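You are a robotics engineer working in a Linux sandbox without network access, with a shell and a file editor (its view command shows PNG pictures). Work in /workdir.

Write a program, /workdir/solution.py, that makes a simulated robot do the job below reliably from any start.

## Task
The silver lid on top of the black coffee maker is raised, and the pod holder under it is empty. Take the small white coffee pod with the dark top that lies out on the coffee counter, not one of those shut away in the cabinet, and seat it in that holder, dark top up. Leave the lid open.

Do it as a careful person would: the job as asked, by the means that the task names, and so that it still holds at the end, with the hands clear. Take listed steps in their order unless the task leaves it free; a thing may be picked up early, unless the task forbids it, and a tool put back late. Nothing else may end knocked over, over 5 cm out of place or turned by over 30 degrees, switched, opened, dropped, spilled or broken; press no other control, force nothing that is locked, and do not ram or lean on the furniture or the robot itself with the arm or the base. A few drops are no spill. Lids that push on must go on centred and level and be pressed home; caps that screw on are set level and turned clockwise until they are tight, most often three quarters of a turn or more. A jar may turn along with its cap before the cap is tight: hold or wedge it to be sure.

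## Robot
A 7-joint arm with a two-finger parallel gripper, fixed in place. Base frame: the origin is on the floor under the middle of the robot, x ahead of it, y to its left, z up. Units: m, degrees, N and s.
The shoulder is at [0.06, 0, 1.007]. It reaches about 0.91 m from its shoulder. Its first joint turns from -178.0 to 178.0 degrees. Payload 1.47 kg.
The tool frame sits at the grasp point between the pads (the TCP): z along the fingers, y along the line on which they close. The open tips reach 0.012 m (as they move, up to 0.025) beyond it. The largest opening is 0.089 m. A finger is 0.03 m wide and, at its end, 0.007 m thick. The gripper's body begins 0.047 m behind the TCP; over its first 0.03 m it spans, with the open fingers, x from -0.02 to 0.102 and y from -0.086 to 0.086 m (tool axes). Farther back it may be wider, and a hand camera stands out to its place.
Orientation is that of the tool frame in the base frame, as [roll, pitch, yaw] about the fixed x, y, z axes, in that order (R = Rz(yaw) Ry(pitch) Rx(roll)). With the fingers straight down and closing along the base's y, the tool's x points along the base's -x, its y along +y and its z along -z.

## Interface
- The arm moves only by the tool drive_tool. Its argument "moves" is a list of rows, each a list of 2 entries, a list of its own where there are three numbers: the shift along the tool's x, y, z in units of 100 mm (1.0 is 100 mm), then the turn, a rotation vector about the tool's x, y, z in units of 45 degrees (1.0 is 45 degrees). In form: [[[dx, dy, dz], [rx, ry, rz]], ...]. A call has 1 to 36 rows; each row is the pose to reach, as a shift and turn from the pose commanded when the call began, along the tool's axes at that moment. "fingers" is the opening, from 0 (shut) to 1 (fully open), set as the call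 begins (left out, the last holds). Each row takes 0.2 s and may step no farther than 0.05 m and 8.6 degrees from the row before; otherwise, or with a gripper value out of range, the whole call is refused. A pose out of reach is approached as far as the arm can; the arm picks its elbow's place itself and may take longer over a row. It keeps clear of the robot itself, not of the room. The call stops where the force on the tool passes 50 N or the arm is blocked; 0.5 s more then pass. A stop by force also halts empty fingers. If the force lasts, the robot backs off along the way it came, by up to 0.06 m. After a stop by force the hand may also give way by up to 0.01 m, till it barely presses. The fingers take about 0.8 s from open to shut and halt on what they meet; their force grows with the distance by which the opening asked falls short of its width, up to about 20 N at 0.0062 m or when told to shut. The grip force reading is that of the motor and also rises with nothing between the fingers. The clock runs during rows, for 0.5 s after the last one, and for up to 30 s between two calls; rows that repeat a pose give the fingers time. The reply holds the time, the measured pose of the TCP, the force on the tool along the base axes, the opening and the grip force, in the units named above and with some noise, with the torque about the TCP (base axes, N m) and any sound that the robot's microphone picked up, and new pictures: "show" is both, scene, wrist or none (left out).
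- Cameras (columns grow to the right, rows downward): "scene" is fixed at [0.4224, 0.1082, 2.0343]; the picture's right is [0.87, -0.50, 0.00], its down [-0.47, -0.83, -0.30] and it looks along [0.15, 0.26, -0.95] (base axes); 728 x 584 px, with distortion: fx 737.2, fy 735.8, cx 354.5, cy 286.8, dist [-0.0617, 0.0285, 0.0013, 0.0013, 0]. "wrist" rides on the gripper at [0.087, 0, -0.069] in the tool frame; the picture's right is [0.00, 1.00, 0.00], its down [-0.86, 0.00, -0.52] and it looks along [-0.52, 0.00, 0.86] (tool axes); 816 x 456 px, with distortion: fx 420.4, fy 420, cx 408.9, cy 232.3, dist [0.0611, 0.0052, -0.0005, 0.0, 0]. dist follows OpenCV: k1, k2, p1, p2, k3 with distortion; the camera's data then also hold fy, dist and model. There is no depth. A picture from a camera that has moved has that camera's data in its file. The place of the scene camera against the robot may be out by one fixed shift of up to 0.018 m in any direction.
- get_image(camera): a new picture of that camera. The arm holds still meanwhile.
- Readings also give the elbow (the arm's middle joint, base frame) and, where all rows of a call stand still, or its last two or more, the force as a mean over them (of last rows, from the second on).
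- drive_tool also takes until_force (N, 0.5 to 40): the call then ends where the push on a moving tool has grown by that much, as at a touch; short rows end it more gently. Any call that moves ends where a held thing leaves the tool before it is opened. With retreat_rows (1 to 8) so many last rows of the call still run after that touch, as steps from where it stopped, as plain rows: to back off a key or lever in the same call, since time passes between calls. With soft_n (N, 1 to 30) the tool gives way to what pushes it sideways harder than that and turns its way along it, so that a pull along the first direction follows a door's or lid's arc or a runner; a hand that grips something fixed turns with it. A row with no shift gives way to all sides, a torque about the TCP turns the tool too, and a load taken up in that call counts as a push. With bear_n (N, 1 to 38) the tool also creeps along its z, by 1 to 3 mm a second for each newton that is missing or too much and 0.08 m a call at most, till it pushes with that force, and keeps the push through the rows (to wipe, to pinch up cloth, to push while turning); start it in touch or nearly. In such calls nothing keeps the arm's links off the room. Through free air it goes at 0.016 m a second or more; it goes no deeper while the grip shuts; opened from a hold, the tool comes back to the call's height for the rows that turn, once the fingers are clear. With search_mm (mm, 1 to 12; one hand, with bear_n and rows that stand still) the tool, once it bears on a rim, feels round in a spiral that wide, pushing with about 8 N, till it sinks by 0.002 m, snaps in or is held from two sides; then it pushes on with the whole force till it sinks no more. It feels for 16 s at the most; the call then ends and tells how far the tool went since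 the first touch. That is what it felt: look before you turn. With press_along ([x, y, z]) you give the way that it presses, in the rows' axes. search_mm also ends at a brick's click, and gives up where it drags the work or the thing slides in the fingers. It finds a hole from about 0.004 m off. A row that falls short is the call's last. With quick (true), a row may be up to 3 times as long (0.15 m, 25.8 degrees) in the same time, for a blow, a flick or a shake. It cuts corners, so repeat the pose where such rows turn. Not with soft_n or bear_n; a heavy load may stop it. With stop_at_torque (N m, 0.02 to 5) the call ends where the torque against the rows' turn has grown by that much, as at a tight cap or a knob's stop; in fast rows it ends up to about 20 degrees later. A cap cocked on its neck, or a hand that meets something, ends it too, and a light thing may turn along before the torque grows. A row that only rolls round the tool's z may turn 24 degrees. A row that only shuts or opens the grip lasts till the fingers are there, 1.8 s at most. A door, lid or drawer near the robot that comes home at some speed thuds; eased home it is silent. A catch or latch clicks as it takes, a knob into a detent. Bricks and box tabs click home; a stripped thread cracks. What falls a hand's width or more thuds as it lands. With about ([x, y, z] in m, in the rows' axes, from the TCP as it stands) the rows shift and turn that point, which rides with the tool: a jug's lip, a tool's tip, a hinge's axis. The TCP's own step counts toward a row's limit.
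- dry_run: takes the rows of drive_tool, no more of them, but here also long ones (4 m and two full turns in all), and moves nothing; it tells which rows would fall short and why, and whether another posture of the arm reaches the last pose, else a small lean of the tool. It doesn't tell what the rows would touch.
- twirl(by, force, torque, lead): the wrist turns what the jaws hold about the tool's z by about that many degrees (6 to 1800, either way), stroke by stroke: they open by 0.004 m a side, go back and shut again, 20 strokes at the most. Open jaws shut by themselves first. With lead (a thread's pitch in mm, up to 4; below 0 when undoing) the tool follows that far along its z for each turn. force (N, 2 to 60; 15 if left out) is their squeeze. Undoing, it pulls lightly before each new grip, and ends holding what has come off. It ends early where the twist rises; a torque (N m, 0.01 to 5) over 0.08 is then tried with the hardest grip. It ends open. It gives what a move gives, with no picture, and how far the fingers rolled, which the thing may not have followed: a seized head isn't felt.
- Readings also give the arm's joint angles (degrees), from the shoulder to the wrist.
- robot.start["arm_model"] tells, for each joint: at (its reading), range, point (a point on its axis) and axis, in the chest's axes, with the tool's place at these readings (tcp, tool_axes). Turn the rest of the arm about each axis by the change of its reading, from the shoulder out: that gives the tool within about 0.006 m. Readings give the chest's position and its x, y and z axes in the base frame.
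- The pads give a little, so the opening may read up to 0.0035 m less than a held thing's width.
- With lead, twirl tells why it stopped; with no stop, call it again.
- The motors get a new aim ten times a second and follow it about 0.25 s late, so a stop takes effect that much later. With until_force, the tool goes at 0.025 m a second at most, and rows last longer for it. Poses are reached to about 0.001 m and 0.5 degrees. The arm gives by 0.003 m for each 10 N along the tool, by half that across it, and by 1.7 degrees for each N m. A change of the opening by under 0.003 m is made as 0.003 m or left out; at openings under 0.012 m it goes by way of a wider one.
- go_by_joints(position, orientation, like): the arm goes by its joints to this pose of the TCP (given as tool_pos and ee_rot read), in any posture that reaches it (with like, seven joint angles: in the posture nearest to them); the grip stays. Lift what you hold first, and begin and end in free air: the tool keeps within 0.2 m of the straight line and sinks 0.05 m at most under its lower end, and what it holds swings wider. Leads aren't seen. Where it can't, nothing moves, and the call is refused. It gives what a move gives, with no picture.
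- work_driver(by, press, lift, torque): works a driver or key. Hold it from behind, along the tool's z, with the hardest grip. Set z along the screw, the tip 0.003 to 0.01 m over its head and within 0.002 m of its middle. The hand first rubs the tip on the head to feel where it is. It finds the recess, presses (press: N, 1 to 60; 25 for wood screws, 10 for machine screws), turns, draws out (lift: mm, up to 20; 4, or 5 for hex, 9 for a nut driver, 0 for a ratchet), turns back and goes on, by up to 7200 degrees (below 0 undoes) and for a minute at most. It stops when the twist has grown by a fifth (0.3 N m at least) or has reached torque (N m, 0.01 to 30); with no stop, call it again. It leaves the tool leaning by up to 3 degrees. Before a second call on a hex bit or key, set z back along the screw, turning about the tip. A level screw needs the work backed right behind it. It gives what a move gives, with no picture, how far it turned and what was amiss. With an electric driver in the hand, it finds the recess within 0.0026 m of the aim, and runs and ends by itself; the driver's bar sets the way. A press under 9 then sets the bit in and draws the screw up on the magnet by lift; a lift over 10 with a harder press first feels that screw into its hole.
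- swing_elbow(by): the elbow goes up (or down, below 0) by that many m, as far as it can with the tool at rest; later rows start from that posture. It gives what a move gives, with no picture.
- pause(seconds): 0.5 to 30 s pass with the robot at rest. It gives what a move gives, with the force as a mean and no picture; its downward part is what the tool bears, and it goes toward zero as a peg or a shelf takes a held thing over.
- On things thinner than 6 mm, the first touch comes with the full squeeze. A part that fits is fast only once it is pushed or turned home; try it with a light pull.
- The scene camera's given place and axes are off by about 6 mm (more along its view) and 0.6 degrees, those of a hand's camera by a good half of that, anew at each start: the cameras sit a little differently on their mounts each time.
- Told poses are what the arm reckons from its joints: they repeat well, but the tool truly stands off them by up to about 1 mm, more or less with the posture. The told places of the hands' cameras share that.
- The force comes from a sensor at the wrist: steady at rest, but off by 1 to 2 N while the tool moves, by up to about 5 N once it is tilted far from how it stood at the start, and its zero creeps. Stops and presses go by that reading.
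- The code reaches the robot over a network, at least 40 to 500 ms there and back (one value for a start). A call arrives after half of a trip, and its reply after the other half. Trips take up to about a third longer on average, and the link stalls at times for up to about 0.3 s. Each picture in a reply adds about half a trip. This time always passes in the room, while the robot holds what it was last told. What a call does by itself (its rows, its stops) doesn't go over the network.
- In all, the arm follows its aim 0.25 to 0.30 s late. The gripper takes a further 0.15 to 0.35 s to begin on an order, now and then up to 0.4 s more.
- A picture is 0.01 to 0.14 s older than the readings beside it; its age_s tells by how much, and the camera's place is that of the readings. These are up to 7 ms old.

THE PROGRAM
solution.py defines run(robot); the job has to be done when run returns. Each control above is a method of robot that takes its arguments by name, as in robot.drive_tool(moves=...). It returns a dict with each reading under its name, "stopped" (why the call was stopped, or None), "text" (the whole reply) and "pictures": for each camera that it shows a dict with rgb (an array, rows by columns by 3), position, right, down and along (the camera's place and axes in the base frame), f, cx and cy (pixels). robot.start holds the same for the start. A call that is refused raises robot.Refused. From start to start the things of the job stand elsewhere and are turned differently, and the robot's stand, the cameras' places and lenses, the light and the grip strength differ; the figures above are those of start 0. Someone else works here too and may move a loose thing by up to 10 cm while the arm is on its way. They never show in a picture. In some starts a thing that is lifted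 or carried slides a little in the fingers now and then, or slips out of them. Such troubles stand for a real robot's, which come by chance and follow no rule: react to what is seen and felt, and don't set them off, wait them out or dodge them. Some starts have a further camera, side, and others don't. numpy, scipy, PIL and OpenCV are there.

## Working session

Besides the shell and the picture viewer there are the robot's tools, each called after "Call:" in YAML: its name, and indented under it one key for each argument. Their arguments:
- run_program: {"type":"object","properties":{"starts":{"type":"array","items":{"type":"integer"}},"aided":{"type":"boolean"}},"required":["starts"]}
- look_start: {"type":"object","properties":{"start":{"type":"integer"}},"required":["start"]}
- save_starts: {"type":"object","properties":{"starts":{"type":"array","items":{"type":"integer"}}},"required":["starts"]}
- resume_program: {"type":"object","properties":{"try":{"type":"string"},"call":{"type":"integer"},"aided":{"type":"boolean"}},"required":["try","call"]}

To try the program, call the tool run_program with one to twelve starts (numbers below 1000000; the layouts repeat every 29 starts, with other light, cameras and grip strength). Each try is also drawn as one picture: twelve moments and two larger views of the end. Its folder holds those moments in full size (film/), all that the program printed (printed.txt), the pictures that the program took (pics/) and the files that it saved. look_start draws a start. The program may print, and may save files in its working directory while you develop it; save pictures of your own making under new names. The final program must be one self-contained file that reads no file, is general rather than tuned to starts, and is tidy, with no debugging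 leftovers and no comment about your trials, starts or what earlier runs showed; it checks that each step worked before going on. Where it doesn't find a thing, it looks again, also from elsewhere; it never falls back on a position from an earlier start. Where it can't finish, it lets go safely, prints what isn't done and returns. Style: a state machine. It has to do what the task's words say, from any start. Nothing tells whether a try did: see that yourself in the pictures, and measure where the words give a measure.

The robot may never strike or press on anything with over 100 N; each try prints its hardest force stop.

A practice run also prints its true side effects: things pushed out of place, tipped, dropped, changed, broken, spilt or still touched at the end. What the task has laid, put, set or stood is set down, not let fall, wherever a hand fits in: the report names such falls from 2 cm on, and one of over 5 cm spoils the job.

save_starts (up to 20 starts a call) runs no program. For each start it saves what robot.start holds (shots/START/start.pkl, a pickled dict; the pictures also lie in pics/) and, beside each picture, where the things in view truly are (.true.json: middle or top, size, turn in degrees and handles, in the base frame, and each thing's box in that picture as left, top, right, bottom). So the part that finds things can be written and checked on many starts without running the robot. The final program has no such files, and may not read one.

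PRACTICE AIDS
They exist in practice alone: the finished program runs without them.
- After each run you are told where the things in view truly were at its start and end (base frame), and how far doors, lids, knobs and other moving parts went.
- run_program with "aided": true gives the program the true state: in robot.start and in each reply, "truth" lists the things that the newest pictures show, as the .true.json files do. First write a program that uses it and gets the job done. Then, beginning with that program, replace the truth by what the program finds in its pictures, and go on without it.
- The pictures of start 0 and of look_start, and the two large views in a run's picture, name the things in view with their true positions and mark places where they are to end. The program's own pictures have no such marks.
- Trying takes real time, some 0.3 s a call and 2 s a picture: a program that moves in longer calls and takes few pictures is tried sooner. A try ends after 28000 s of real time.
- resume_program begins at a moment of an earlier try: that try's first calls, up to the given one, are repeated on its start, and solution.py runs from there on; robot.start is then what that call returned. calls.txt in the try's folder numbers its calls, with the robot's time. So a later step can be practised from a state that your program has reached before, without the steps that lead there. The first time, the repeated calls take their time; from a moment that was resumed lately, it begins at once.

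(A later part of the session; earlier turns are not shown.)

View /workdir/pics/m1.png

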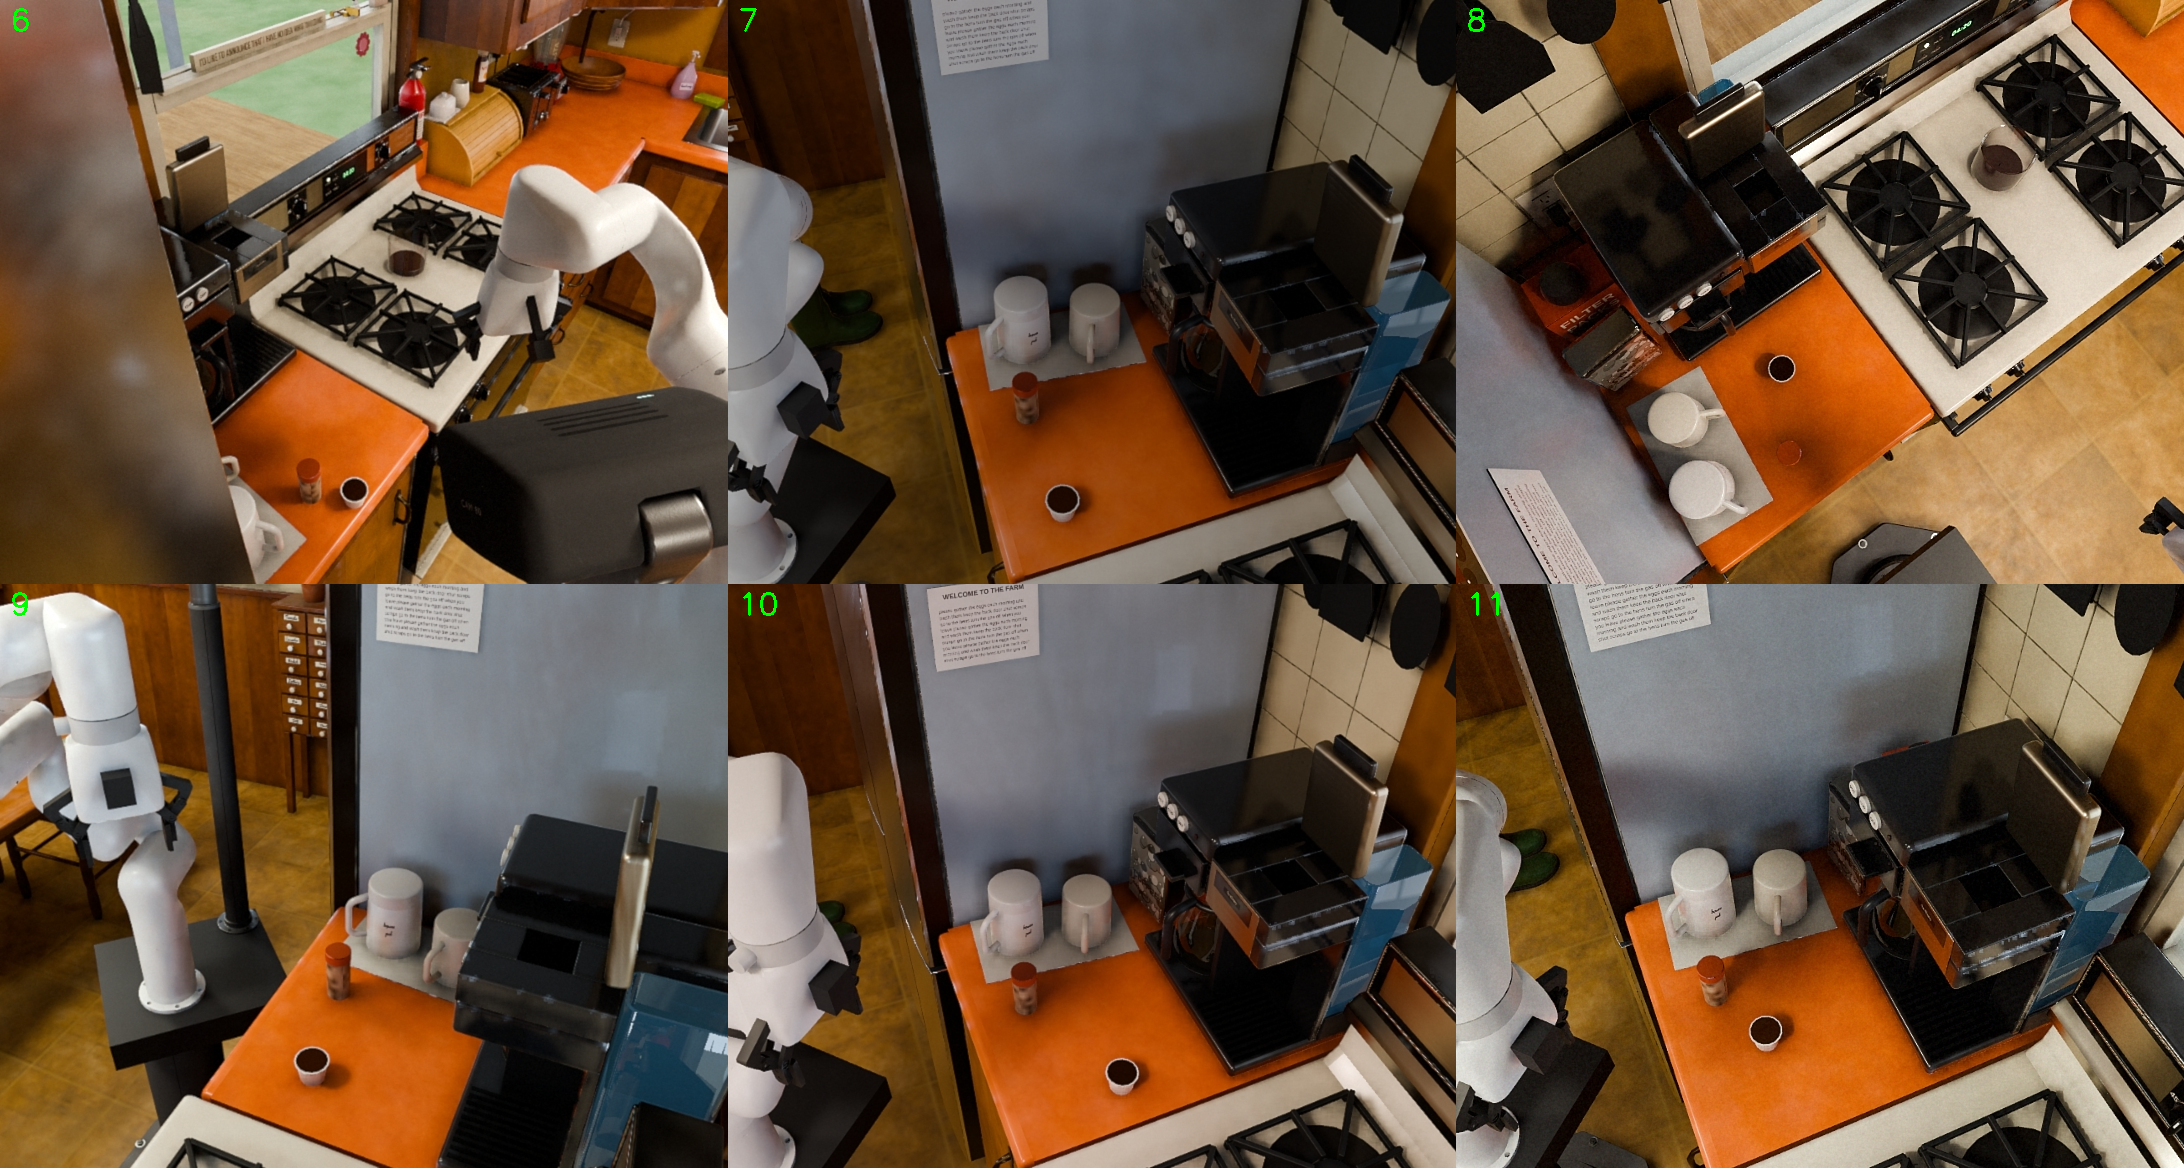

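View /workdir/pics/m2.png

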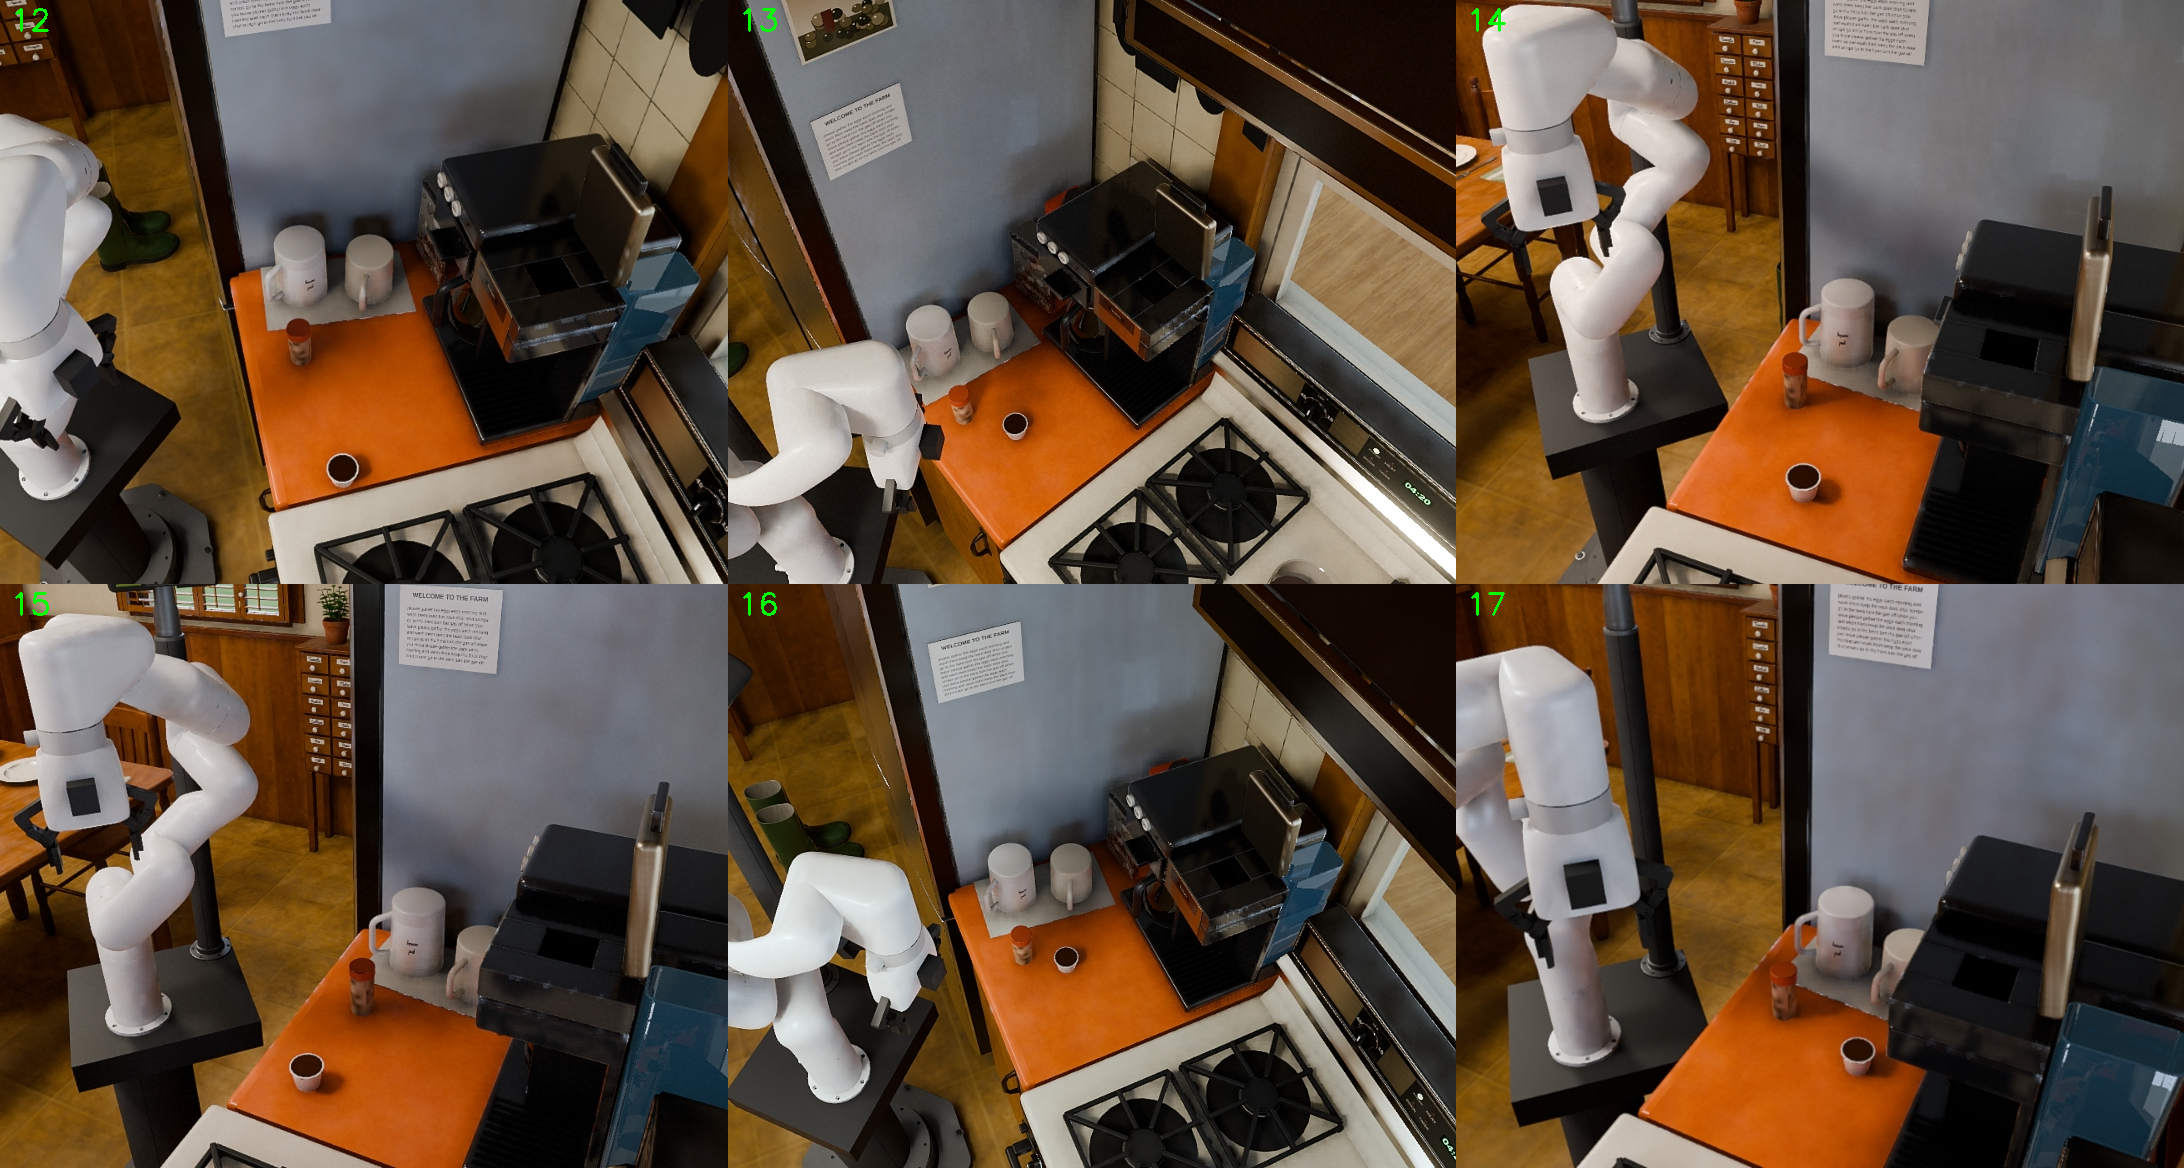

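```bash
cd /workdir; mkdir -p dev; cat > dev/common.py <<'EOF'
import pickle,json,glob,numpy as np,cv2
def load(s):
    d=pickle.load(open(f'/workdir/shots/{s}/start.pkl','rb'))
    T={}
    for f in glob.glob(f'/workdir/shots/{s}/pics/*.true.json'):
        for t in json.load(open(f))['things']: T[t['name']]=t
    return d,T
def holder(s):
    for k in (s,s%29,s%29+29,s%29+58):
        try:
            d,T=load(k)
        except Exception: continue
        if 'pod holder' in T: return np.array(T['pod holder']['top']),np.radians(T['pod holder']['yaw'])
    return None,None
def Rz(a): return np.array([[np.cos(a),-np.sin(a),0],[np.sin(a),np.cos(a),0],[0,0,1]])
EOF
cd dev; python3 -c "
from common import *
for s in range(29):
    d,T=load(s); h,y=holder(s)
    if h is None: print(s,'none'); continue
    R=Rz(y); f=lambda p:(R.T@(np.array(p)-h))[:2].round(3)
    p=np.array(T['coffee pod']['centre'])
    print(s,'pod',f(p),'shoulder',f([.06,0,0]),'r_h %.3f r_p %.3f'%(np.hypot(h[0]-.06,h[1]),np.hypot(p[0]-.06,p[1])),'jar',(f(T['toothpick jar']['centre']),T['toothpick jar']['size']) if 'toothpick jar' in T else None)
ims=[]
for s in (1,2,3,6,17,23):
    im=cv2.imread(f'/workdir/shots/{s}/pics/000_side.png'); cv2.putText(im,str(s),(10,30),0,1,(0,255,0),2); ims.append(im)
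cv2.imwrite(f'/workdir/pics/side.png',np.vstack([np.hstack(ims[:3]),np.hstack(ims[3:])]))
"; cat ../shots/0/pics/000_wrist.true.json
```

```text
0 pod [ 0.019 -0.274] shoulder [-0.161 -0.677] r_h 0.695 r_p 0.441 jar (array([-0.173, -0.309]), [0.04, 0.04, 0.086])
1 pod [-0.083 -0.257] shoulder [-0.193 -0.819] r_h 0.841 r_p 0.573 jar None
2 pod [-0.1   -0.252] shoulder [-0.211 -0.727] r_h 0.757 r_p 0.487 jar (array([-0.173, -0.309]), [0.04, 0.04, 0.086])
3 pod [-0.016 -0.351] shoulder [-0.161 -0.726] r_h 0.744 r_p 0.402 jar (array([-0.173, -0.309]), [0.04, 0.04, 0.086])
4 pod [-0.042 -0.192] shoulder [-0.143 -0.819] r_h 0.831 r_p 0.635 jar None
5 pod [-0.025 -0.346] shoulder [-0.211 -0.776] r_h 0.804 r_p 0.468 jar (array([-0.173, -0.309]), [0.04, 0.04, 0.086])
6 pod [-0.134 -0.376] shoulder [-0.11  -0.727] r_h 0.735 r_p 0.352 jar (array([-0.173, -0.31 ]), [0.04, 0.04, 0.086])
7 pod [ 0.006 -0.306] shoulder [-0.161 -0.777] r_h 0.794 r_p 0.500 jar (array([-0.173, -0.31 ]), [0.04, 0.04, 0.086])
8 pod [-0.1   -0.181] shoulder [-0.093 -0.819] r_h 0.824 r_p 0.638 jar None
9 pod [-0.006 -0.274] shoulder [-0.21  -0.677] r_h 0.709 r_p 0.452 jar (array([-0.173, -0.31 ]), [0.04, 0.04, 0.086])
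10 pod [ 0.016 -0.227] shoulder [-0.161 -0.777] r_h 0.794 r_p 0.578 jar (array([-0.173, -0.31 ]), [0.04, 0.04, 0.086])
11 pod [-0.073 -0.264] shoulder [-0.161 -0.726] r_h 0.744 r_p 0.471 jar (array([-0.173, -0.309]), [0.04, 0.04, 0.086])
12 pod [ 0.059 -0.295] shoulder [-0.161 -0.777] r_h 0.794 r_p 0.530 jar None
13 pod [-0.081 -0.251] shoulder [-0.161 -0.677] r_h 0.695 r_p 0.433 jar (array([-0.173, -0.309]), [0.04, 0.04, 0.086])
14 pod [-0.006 -0.231] shoulder [-0.211 -0.727] r_h 0.757 r_p 0.536 jar (array([-0.173, -0.309]), [0.04, 0.04, 0.086])
15 pod [ 0.001 -0.315] shoulder [-0.161 -0.777] r_h 0.794 r_p 0.489 jar (array([-0.173, -0.31 ]), [0.04, 0.04, 0.086])
16 pod [-0.121 -0.238] shoulder [-0.161 -0.726] r_h 0.744 r_p 0.490 jar (array([-0.173, -0.309]), [0.04, 0.04, 0.086])
17 pod [-0.12  -0.168] shoulder [-0.111 -0.677] r_h 0.686 r_p 0.508 jar (array([-0.173, -0.309]), [0.04, 0.04, 0.086])
18 none
19 pod [ 0.056 -0.285] shoulder [-0.211 -0.727] r_h 0.757 r_p 0.516 jar (array([-0.173, -0.309]), [0.04, 0.04, 0.086])
20 pod [-0.021 -0.306] shoulder [-0.161 -0.677] r_h 0.695 r_p 0.396 jar (array([-0.173, -0.309]), [0.04, 0.04, 0.086])
21 pod [-0.013 -0.152] shoulder [-0.161 -0.677] r_h 0.695 r_p 0.545 jar (array([-0.173, -0.309]), [0.04, 0.04, 0.086])
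22 none
23 pod [-0.103 -0.372] shoulder [-0.211 -0.776] r_h 0.804 r_p 0.419 jar (array([-0.173, -0.309]), [0.04, 0.04, 0.086])
24 pod [-0.102 -0.188] shoulder [-0.21  -0.677] r_h 0.709 r_p 0.500 jar (array([-0.173, -0.31 ]), [0.04, 0.04, 0.086])
25 pod [-0.104 -0.165] shoulder [-0.143 -0.819] r_h 0.831 r_p 0.655 jar None
26 pod [ 0.047 -0.313] shoulder [-0.211 -0.727] r_h 0.757 r_p 0.488 jar (array([-0.173, -0.309]), [0.04, 0.04, 0.086])
27 pod [ 0.054 -0.229] shoulder [-0.161 -0.677] r_h 0.695 r_p 0.496 jar (array([-0.173, -0.309]), [0.04, 0.04, 0.086])
28 pod [ 0.008 -0.134] shoulder [-0.161 -0.726] r_h 0.744 r_p 0.616 jar (array([-0.173, -0.309]), [0.04, 0.04, 0.086])
{"time_s": 0.0, "things": [{"name": "coffee pod", "centre": [0.472, 0.158, 0.926], "size": [0.048, 0.048, 0.033], "yaw": -158.0, "tilt": 0, "foot_top_z": [0.91, 0.943], "box": [553, 213, 606, 263]}, {"name": "pod holder", "top": [0.652, 0.365, 1.2], "size": [0.052, 0.052], "yaw": -45.0}, {"name": "toothpick jar", "centre": [0.311, 0.269, 0.953], "size": [0.04, 0.04, 0.086], "yaw": -45.0, "tilt": 0, "foot_top_z": [0.91, 0.996], "box": [719, 34, 854, 116]}, {"name": "oven light switch", "centre": [0.436, -0.021, 0.828], "handles": [[0.434, -0.023, 0.828]], "moves": "slides", "axis": [0.0, 0.0, 1.0], "now": -0.0, "shut_open": [0.0, 0.014], "box": [396, 158, 411, 175]}, {"name": "front left burner knob", "centre": [0.486, -0.073, 0.838], "handles": [[0.479, -0.08, 0.838]], "moves": "turns", "axis": [0.71, 0.71, 0.0], "pivot": [0.492, -0.067, 0.838], "now": 0.0, "shut_open": [0.0, 200.0], "box": [349, 192, 379, 226]}, {"name": "front left burner grate", "centre": [0.656, -0.006, 0.932], "size": [0.216, 0.208, 0.035], "yaw": -45.0, "tilt": 0, "foot_top_z": [0.915, 0.95], "box": [297, 258, 536, 444]}]}
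```

View /workdir/pics/side.png

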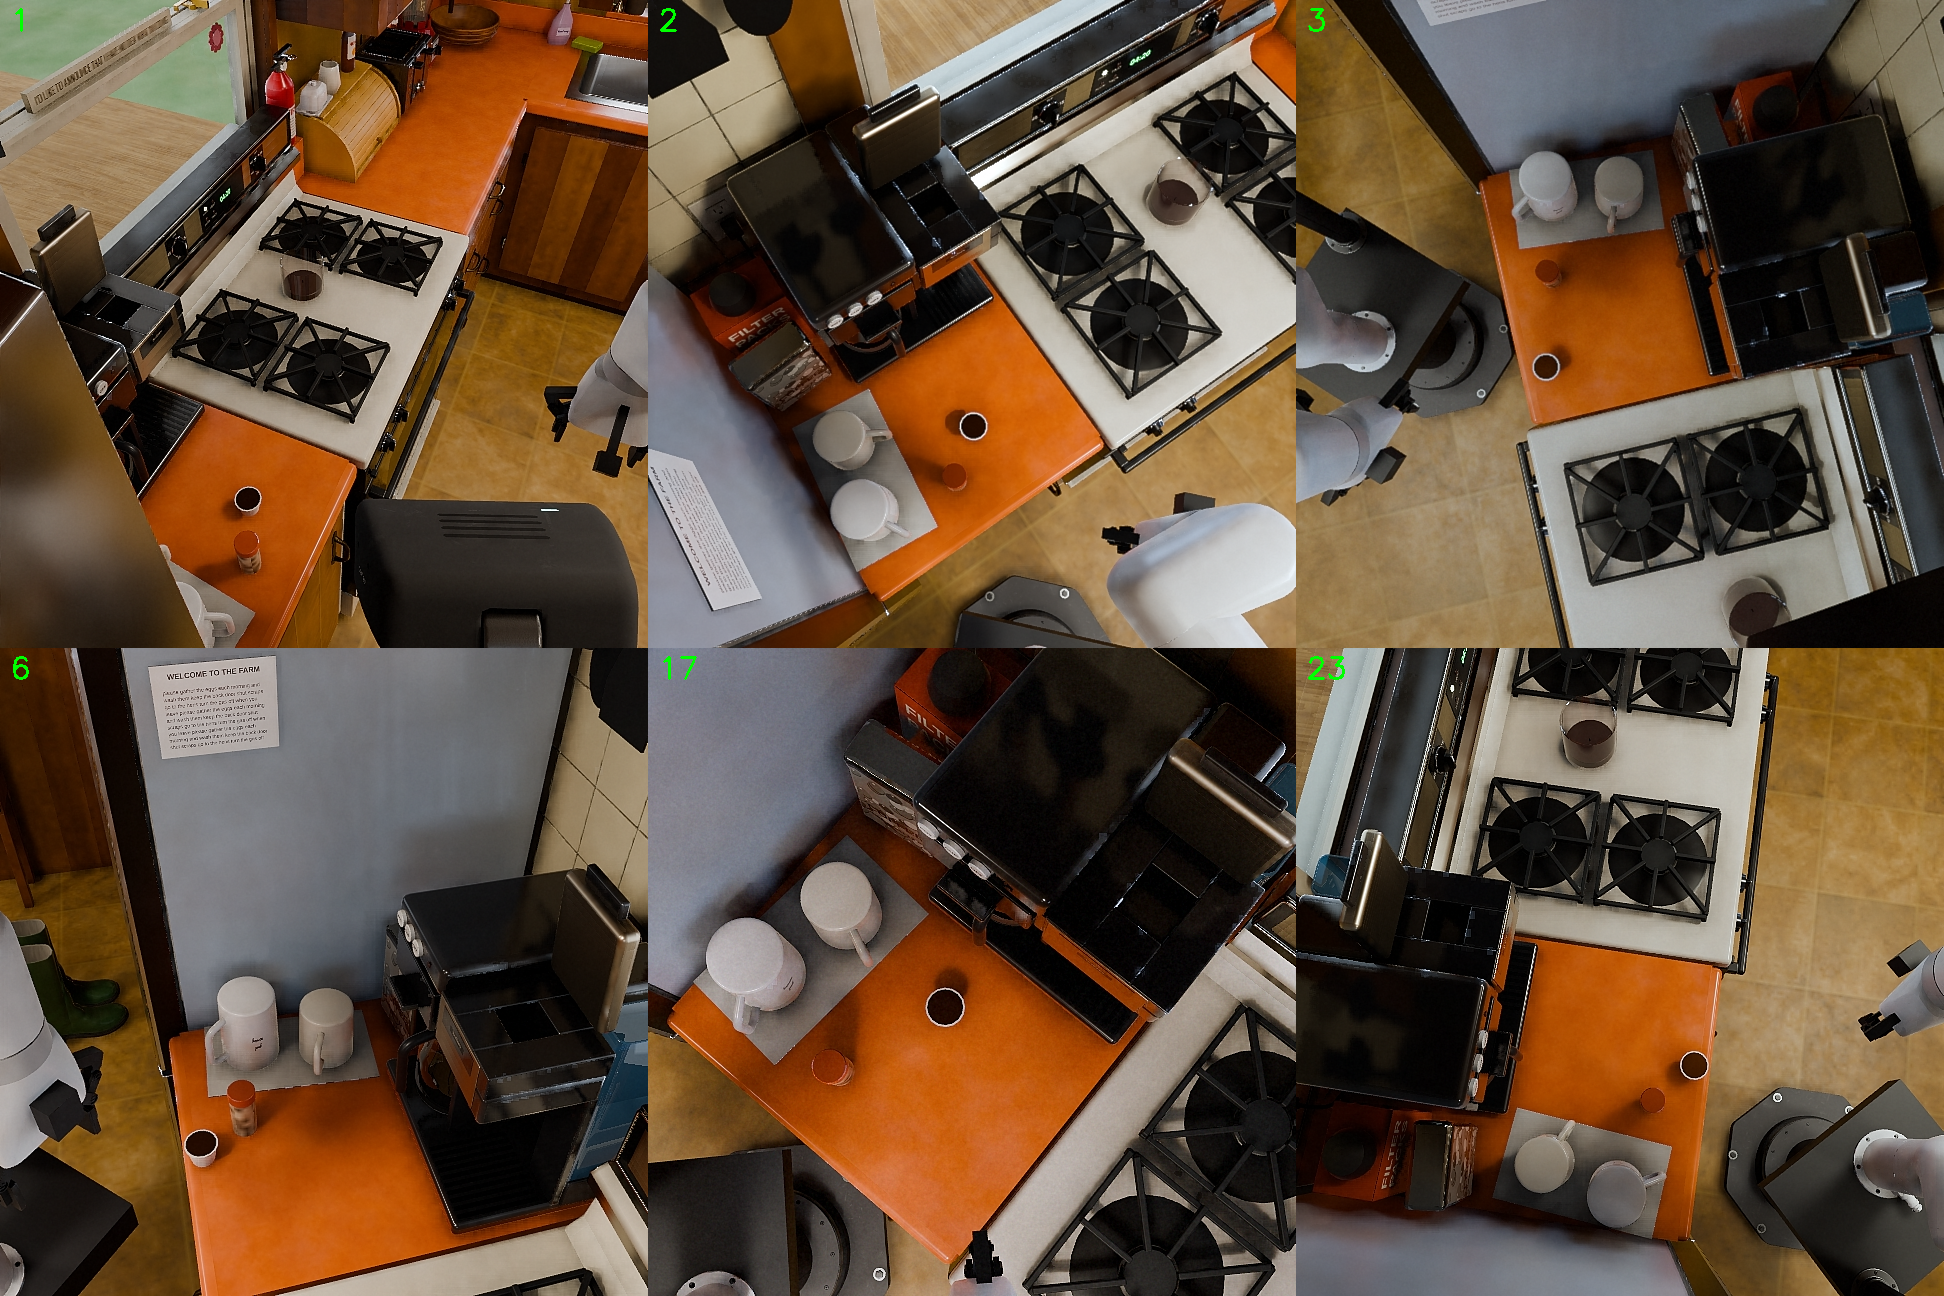

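```bash
cd /workdir/dev; cat >> common.py <<'EOF'
def project(c,P):
    P=np.asarray(P,float); d=P-np.asarray(c['position'])
    z=d@np.asarray(c['along']); x=d@np.asarray(c['right'])/z; y=d@np.asarray(c['down'])/z
    k1,k2,p1,p2,k3=c['dist'] if 'dist' in c and c['dist'] is not None else (0,0,0,0,0)
    r=x*x+y*y; g=1+r*(k1+r*(k2+r*k3))
    xd=x*g+2*p1*x*y+p2*(r+2*x*x); yd=y*g+p1*(r+2*y*y)+2*p2*x*y
    return np.stack([c['f']*xd+c['cx'],c.get('fy',c['f'])*yd+c['cy']],-1),z
def ortho(c,h,yaw,z,ur,vr,res):
    u,v=np.meshgrid(np.arange(*ur,res),np.arange(vr[1],vr[0],-res))
    P=np.stack([u,v,0*u],-1)@Rz(yaw).T+np.array([h[0],h[1],z])
    px,_=project(c,P)
    return cv2.remap(c['rgb'],px[...,0].astype('f4'),px[...,1].astype('f4'),cv2.INTER_CUBIC)
def grid(im,ur,vr,res,step=.05):
    im=im.copy()
    for u in np.arange(np.ceil(ur[0]/step)*step,ur[1],step):
        x=int(round((u-ur[0])/res)); cv2.line(im,(x,0),(x,8),(0,255,0),1); cv2.putText(im,'%d'%round(u*1000),(x-12,20),0,.35,(0,255,0),1)
        for v in np.arange(np.ceil(vr[0]/step)*step,vr[1],step):
            y=int(round((vr[1]-v)/res)); cv2.circle(im,(x,y),1,(0,255,0),-1)
    for v in np.arange(np.ceil(vr[0]/step)*step,vr[1],step):
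        y=int(round((vr[1]-v)/res)); cv2.putText(im,'%d'%round(v*1000),(2,y+4),0,.35,(0,255,0),1)
    return im
def gam(im,g=.5): return (255*(im/255.)**g).astype('u1')
EOF
python3 -c "
from common import *
A=[];B=[]
for s,cam in ((0,'scene'),(8,'scene'),(17,'side'),(20,'scene')):
    d,T=load(s); h,y=holder(s); c=d['pictures'][cam]
    ur,vr=(-.5,.3),(-.5,.3); A.append(grid(ortho(c,h,y,.91,ur,vr,.0016),ur,vr,.0016,.1))
    ur,vr=(-.26,.14),(-.2,.2); B.append(grid(gam(ortho(c,h,y,1.2,ur,vr,.0008)),ur,vr,.0008))
cv2.imwrite('../pics/ortho.png',np.vstack([np.hstack(A),np.hstack(B)])[...,::-1])
"
```

```text
(no output)
```

View /workdir/pics/ortho.png

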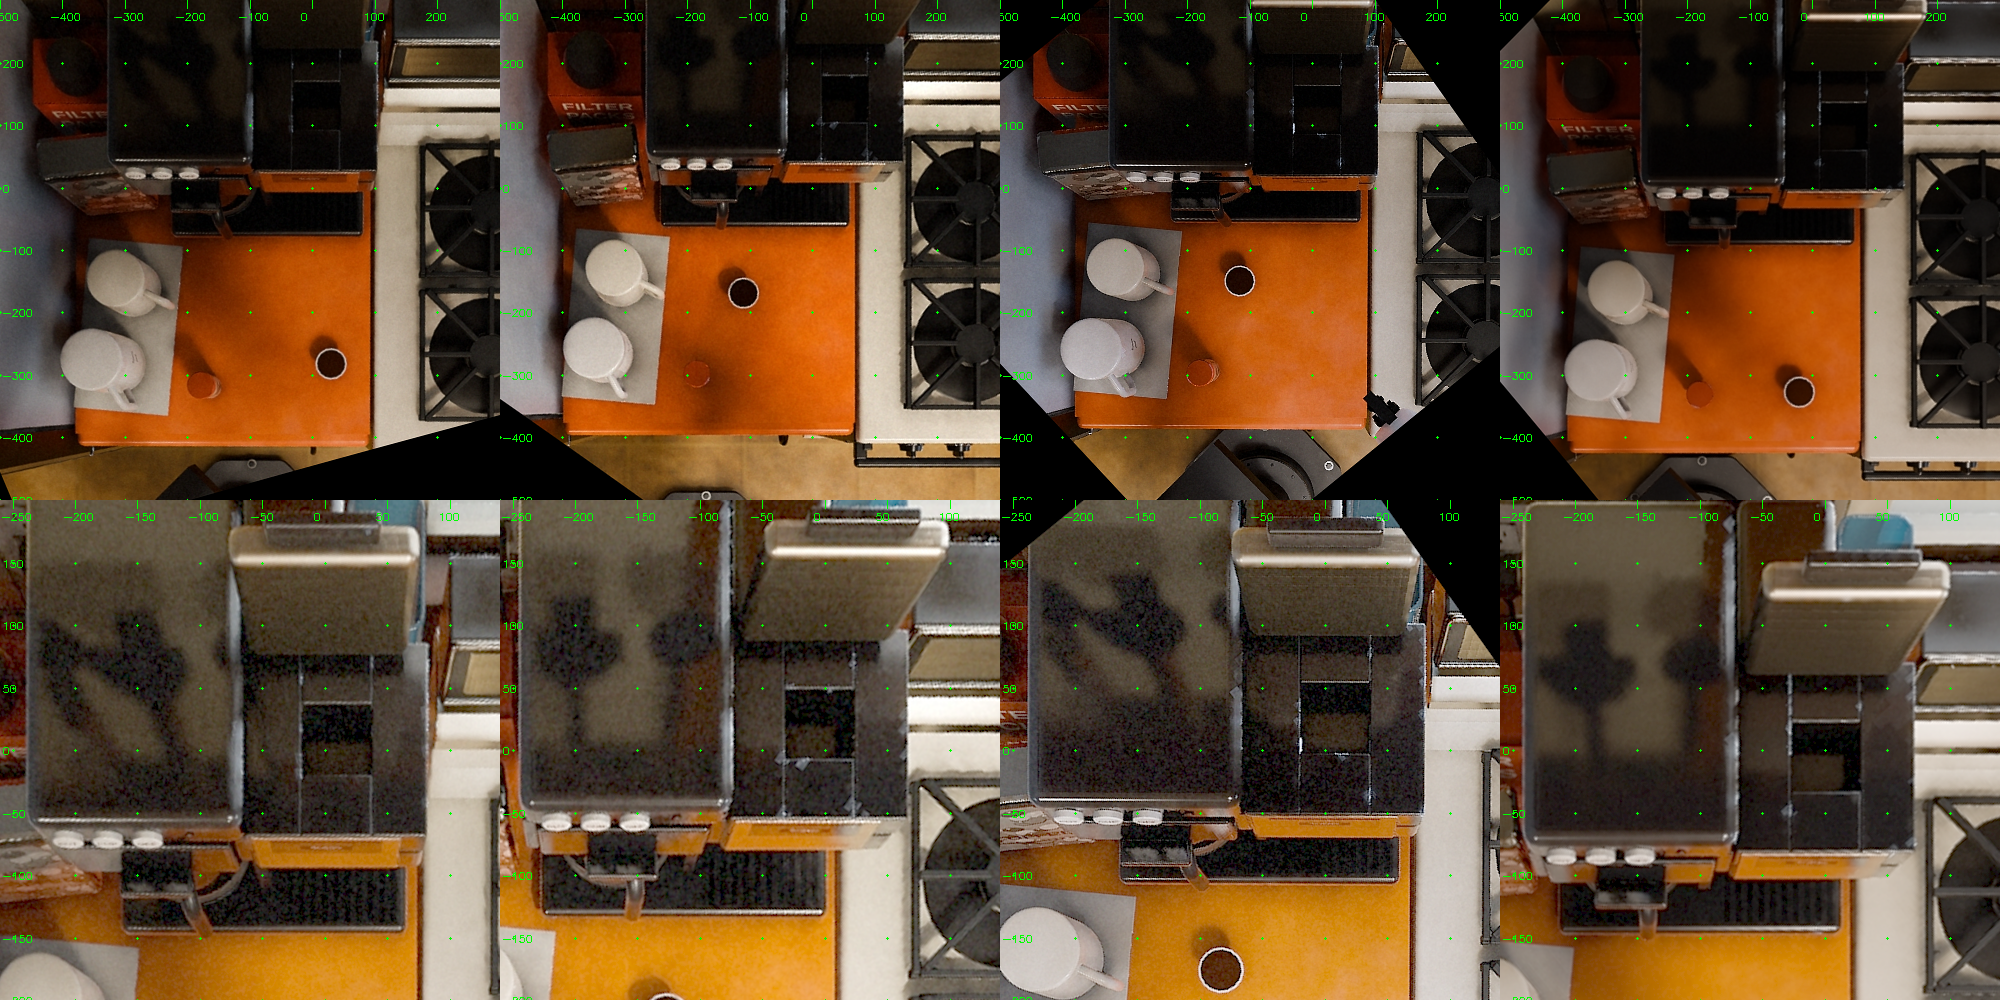

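```bash
cd /workdir/dev; cat > kin.py <<'EOF'
from common import *
from scipy.spatial.transform import Rotation as Rot
from scipy.optimize import least_squares
class Arm:
    def __init__(s,st):
        m=st['arm_model']; s.at=np.array(m['at']); s.rng=np.array(m['range'])
        c=np.array(st['chest position']); s.pt=np.array(m['point'])+c; s.ax=np.array(m['axis']); s.ax/=np.linalg.norm(s.ax,axis=1)[:,None]
        s.tcp=np.array(m['tcp'])+c; s.R=np.array(m['tool_axes']).T
    def fk(s,q):
        R=np.eye(3); t=np.zeros(3); P=[];A=[]
        for i in range(7):
            P.append(R@s.pt[i]+t); A.append(R@s.ax[i])
            Ri=Rot.from_rotvec(s.ax[i]*np.radians(q[i]-s.at[i])).as_matrix()
            t=t+R@(s.pt[i]-Ri@s.pt[i]); R=R@Ri
        return R@s.tcp+t,R@s.R,np.array(P),np.array(A)
def tool(head,tilt):
    z=np.array([np.cos(head)*np.cos(tilt),np.sin(head)*np.cos(tilt),-np.sin(tilt)])
    x=np.array([np.cos(head)*np.sin(tilt),np.sin(head)*np.sin(tilt),np.cos(tilt)])
    return np.stack([x,np.cross(z,x),z],1)
EOF
python3 -c "
from kin import *
d,T=load(0); a=Arm(d)
print(a.R, tool(0,np.pi/2).round(2))
p,R,P,A=a.fk(np.zeros(7)); print(p.round(4),R.round(3),P.round(4),A.round(2),sep='\n')
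d1,T=load(1); print(a.fk(d1['joint angles'])[:2], d1['tool_pos'])
"
```

```text
[[-1.e+00 -6.e-04 -9.e-04]
 [-6.e-04  1.e+00  2.e-03]
 [ 9.e-04  2.e-03 -1.e+00]] [[ 1.  0.  0.]
 [ 0. -1.  0.]
 [ 0.  0. -1.]]
[-0.0412 -0.      1.8893]
[[-1.  0. -0.]
 [-0. -1.  0.]
 [-0.  0.  1.]]
[[ 5.9900e-02 -1.0000e-04  1.0070e+00]
 [ 5.9900e-02 -1.0000e-04  1.0070e+00]
 [ 5.9900e-02 -1.0000e-04  1.3000e+00]
 [ 1.1240e-01 -1.0000e-04  1.3000e+00]
 [ 3.4800e-02 -0.0000e+00  1.6425e+00]
 [ 3.4800e-02 -0.0000e+00  1.6425e+00]
 [-4.1200e-02 -0.0000e+00  1.7395e+00]]
[[ 0.  0.  1.]
 [-0.  1.  0.]
 [-0. -0.  1.]
 [ 0.  1. -0.]
 [-0.  0.  1.]
 [ 0.  1. -0.]
 [-0.  0.  1.]]
(array([0.31686409, 0.07258142, 1.22948201]), array([[-9.99999087e-01, -1.60634940e-03, -6.48658395e-04],
       [-1.60265961e-03,  9.99996704e-01, -2.89372838e-03],
       [ 6.54496768e-04, -2.89322263e-03, -9.99998008e-01]])) [0.3169, 0.0727, 1.2299]
```

```bash
cd /workdir/dev; python3 -c "
from kin import *
out=[]
for s,cam in ((3,'scene'),(13,'scene'),(6,'scene'),(1,'side'),(17,'scene'),(4,'scene'),(3,'side'),(16,'scene')):
    d,T=load(s); c=d['pictures'][cam]; p=np.array(d['tool_pos']); R=Rot.from_euler('xyz',d['ee_rot'],degrees=True).as_matrix()
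    K=3; im=cv2.resize(c['rgb'],None,fx=K,fy=K,interpolation=cv2.INTER_CUBIC)
    f=lambda t:tuple(((project(c,p+R@np.array(t))[0]+.5)*K).round().astype(int).tolist())
    cv2.line(im,f([0,0,0]),f([.1,0,0]),(255,0,0),1);cv2.line(im,f([0,0,0]),f([0,.1,0]),(0,255,0),1);cv2.line(im,f([0,0,0]),f([0,0,-.15]),(0,0,255),1)
    cv2.circle(im,f([.087,0,-.069]),6,(255,255,0),2)
    x,y=f([0,0,-.08]); im=cv2.copyMakeBorder(im,300,300,300,300,0); out.append(im[y+50:y+550,x+50:x+550])
cv2.imwrite('../pics/grip.png',np.vstack([np.hstack(out[:4]),np.hstack(out[4:])])[...,::-1])
"
```

```text
(no output)
```

View /workdir/pics/grip.png

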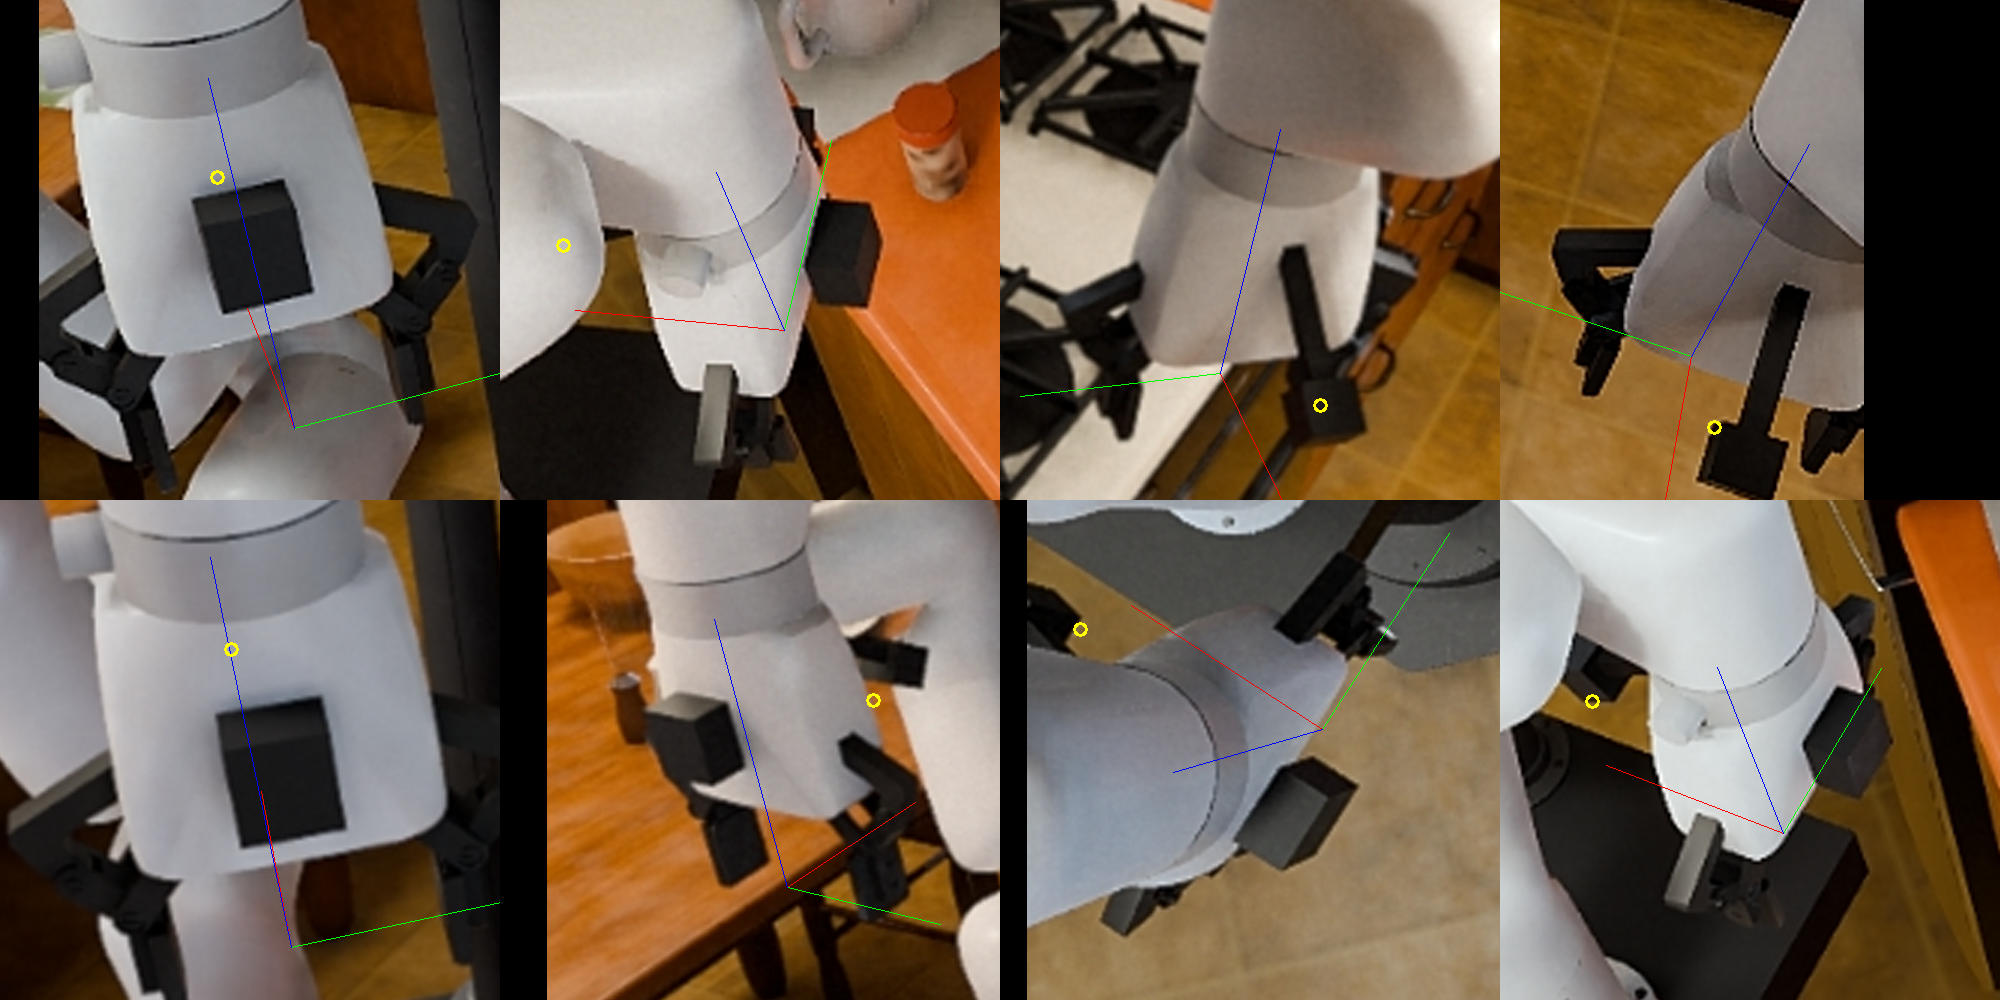

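```bash
cd /workdir/dev; cat > lib0.py <<'EOF'
import numpy as np, cv2, pickle
from scipy.spatial.transform import Rotation as Rot
def Rz(a): return np.array([[np.cos(a),-np.sin(a),0],[np.sin(a),np.cos(a),0],[0,0,1]])
def tool(head,tilt):
    z=np.array([np.cos(head)*np.cos(tilt),np.sin(head)*np.cos(tilt),-np.sin(tilt)])
    x=np.array([np.cos(head)*np.sin(tilt),np.sin(head)*np.sin(tilt),np.cos(tilt)])
    return np.stack([x,np.cross(z,x),z],1)
class H:
    def __init__(s,robot):
        s.r=robot; s.last=robot.start; s.n=0
    @property
    def p(s): return np.array(s.last['tool_pos'])
    @property
    def R(s): return Rot.from_euler('xyz',s.last['ee_rot'],degrees=True).as_matrix()
    def log(s,tag):
        l=s.last
        print(tag,'t',l['time_s'],l['tool_pos'],l['ee_rot'],'F',l['contact_force'],'T',l['ft_torque'],'gap',l['finger_gap'],l['grasp_force'],'q',l['joint angles'],'elb',l['elbow'],'stop',l['stopped'])
    def rows(s,poses):
        p0,R0=s.p,s.R
        return [[(R0.T@(p-p0)/.1).tolist(),(Rot.from_matrix(R0.T@R).as_rotvec(degrees=True)/45).tolist()] for p,R in poses]
    def follow(s,poses,tag='',**kw):
        for i in range(0,len(poses),36):
            s.last=s.r.drive_tool(moves=s.rows(poses[i:i+36]),**kw)
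            if s.last['stopped']: break
        s.log(tag)
    def move(s,p,R=None,step=.03,turn=7,tag='',**kw):
        R=s.R if R is None else R; p=np.array(p,float)
        w=Rot.from_matrix(s.R.T@R).as_rotvec()
        n=int(max(1,np.ceil(np.linalg.norm(p-s.p)/step),np.ceil(np.degrees(np.linalg.norm(w))/turn)))
        s.follow([(s.p+(p-s.p)*k/n,s.R@Rot.from_rotvec(w*k/n).as_matrix()) for k in range(1,n+1)],tag,**kw)
    def snap(s,cam='wrist',tag=''):
        r=s.r.get_image(camera=cam); s.last=r
        pickle.dump(r,open('snap_%02d_%s_%s.pkl'%(s.n,cam,tag),'wb')); s.n+=1
        return r['pictures'][cam]
def truth(r,name):
    t=r['truth']
    if isinstance(t,dict): t=t.get('things',t)
    for x in t:
        if x['name']==name: return x
EOF
cat > exp1.py <<'EOF'
def run(robot):
    h=H(robot); print(robot.start['truth'])
    hol=truth(robot.start,'pod holder'); pod=truth(robot.start,'coffee pod')
    hp=np.array(hol['top']); yaw=np.radians(hol['yaw']); M=Rz(yaw); pp=np.array(pod['centre'])
    bear=np.arctan2(hp[1],hp[0]-.06)
    q7=robot.start['joint angles'][6]
    h0=np.pi if q7<0 else -np.pi
    p0=h.p; p1=np.array([.06+.36*np.cos(bear),.36*np.sin(bear),1.3])
    n=30
    h.follow([(p0+(p1-p0)*k/n,tool(h0+(bear-h0)*k/n,np.pi/2)) for k in range(1,n+1)],'roll')
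    print(h.last['text'])
    h.move(p1,tool(bear,np.radians(45)),tag='tilt')
    h.snap(tag='over'); print(h.last['text'])
    for back,up,t in ((.2,.12,25),(.12,.1,30),(.06,.08,30),(.02,.06,25)):
        d=np.array([np.cos(bear),np.sin(bear),0])
        h.move(hp-back*d+[0,0,up],tool(bear,np.radians(t)),tag='look')
        h.snap(tag='hole')
    h.snap('scene')
    if 'side' in robot.start['pictures']: h.snap('side')
EOF
cat lib0.py exp1.py > ../solution.py
```

```text
(no output)
```

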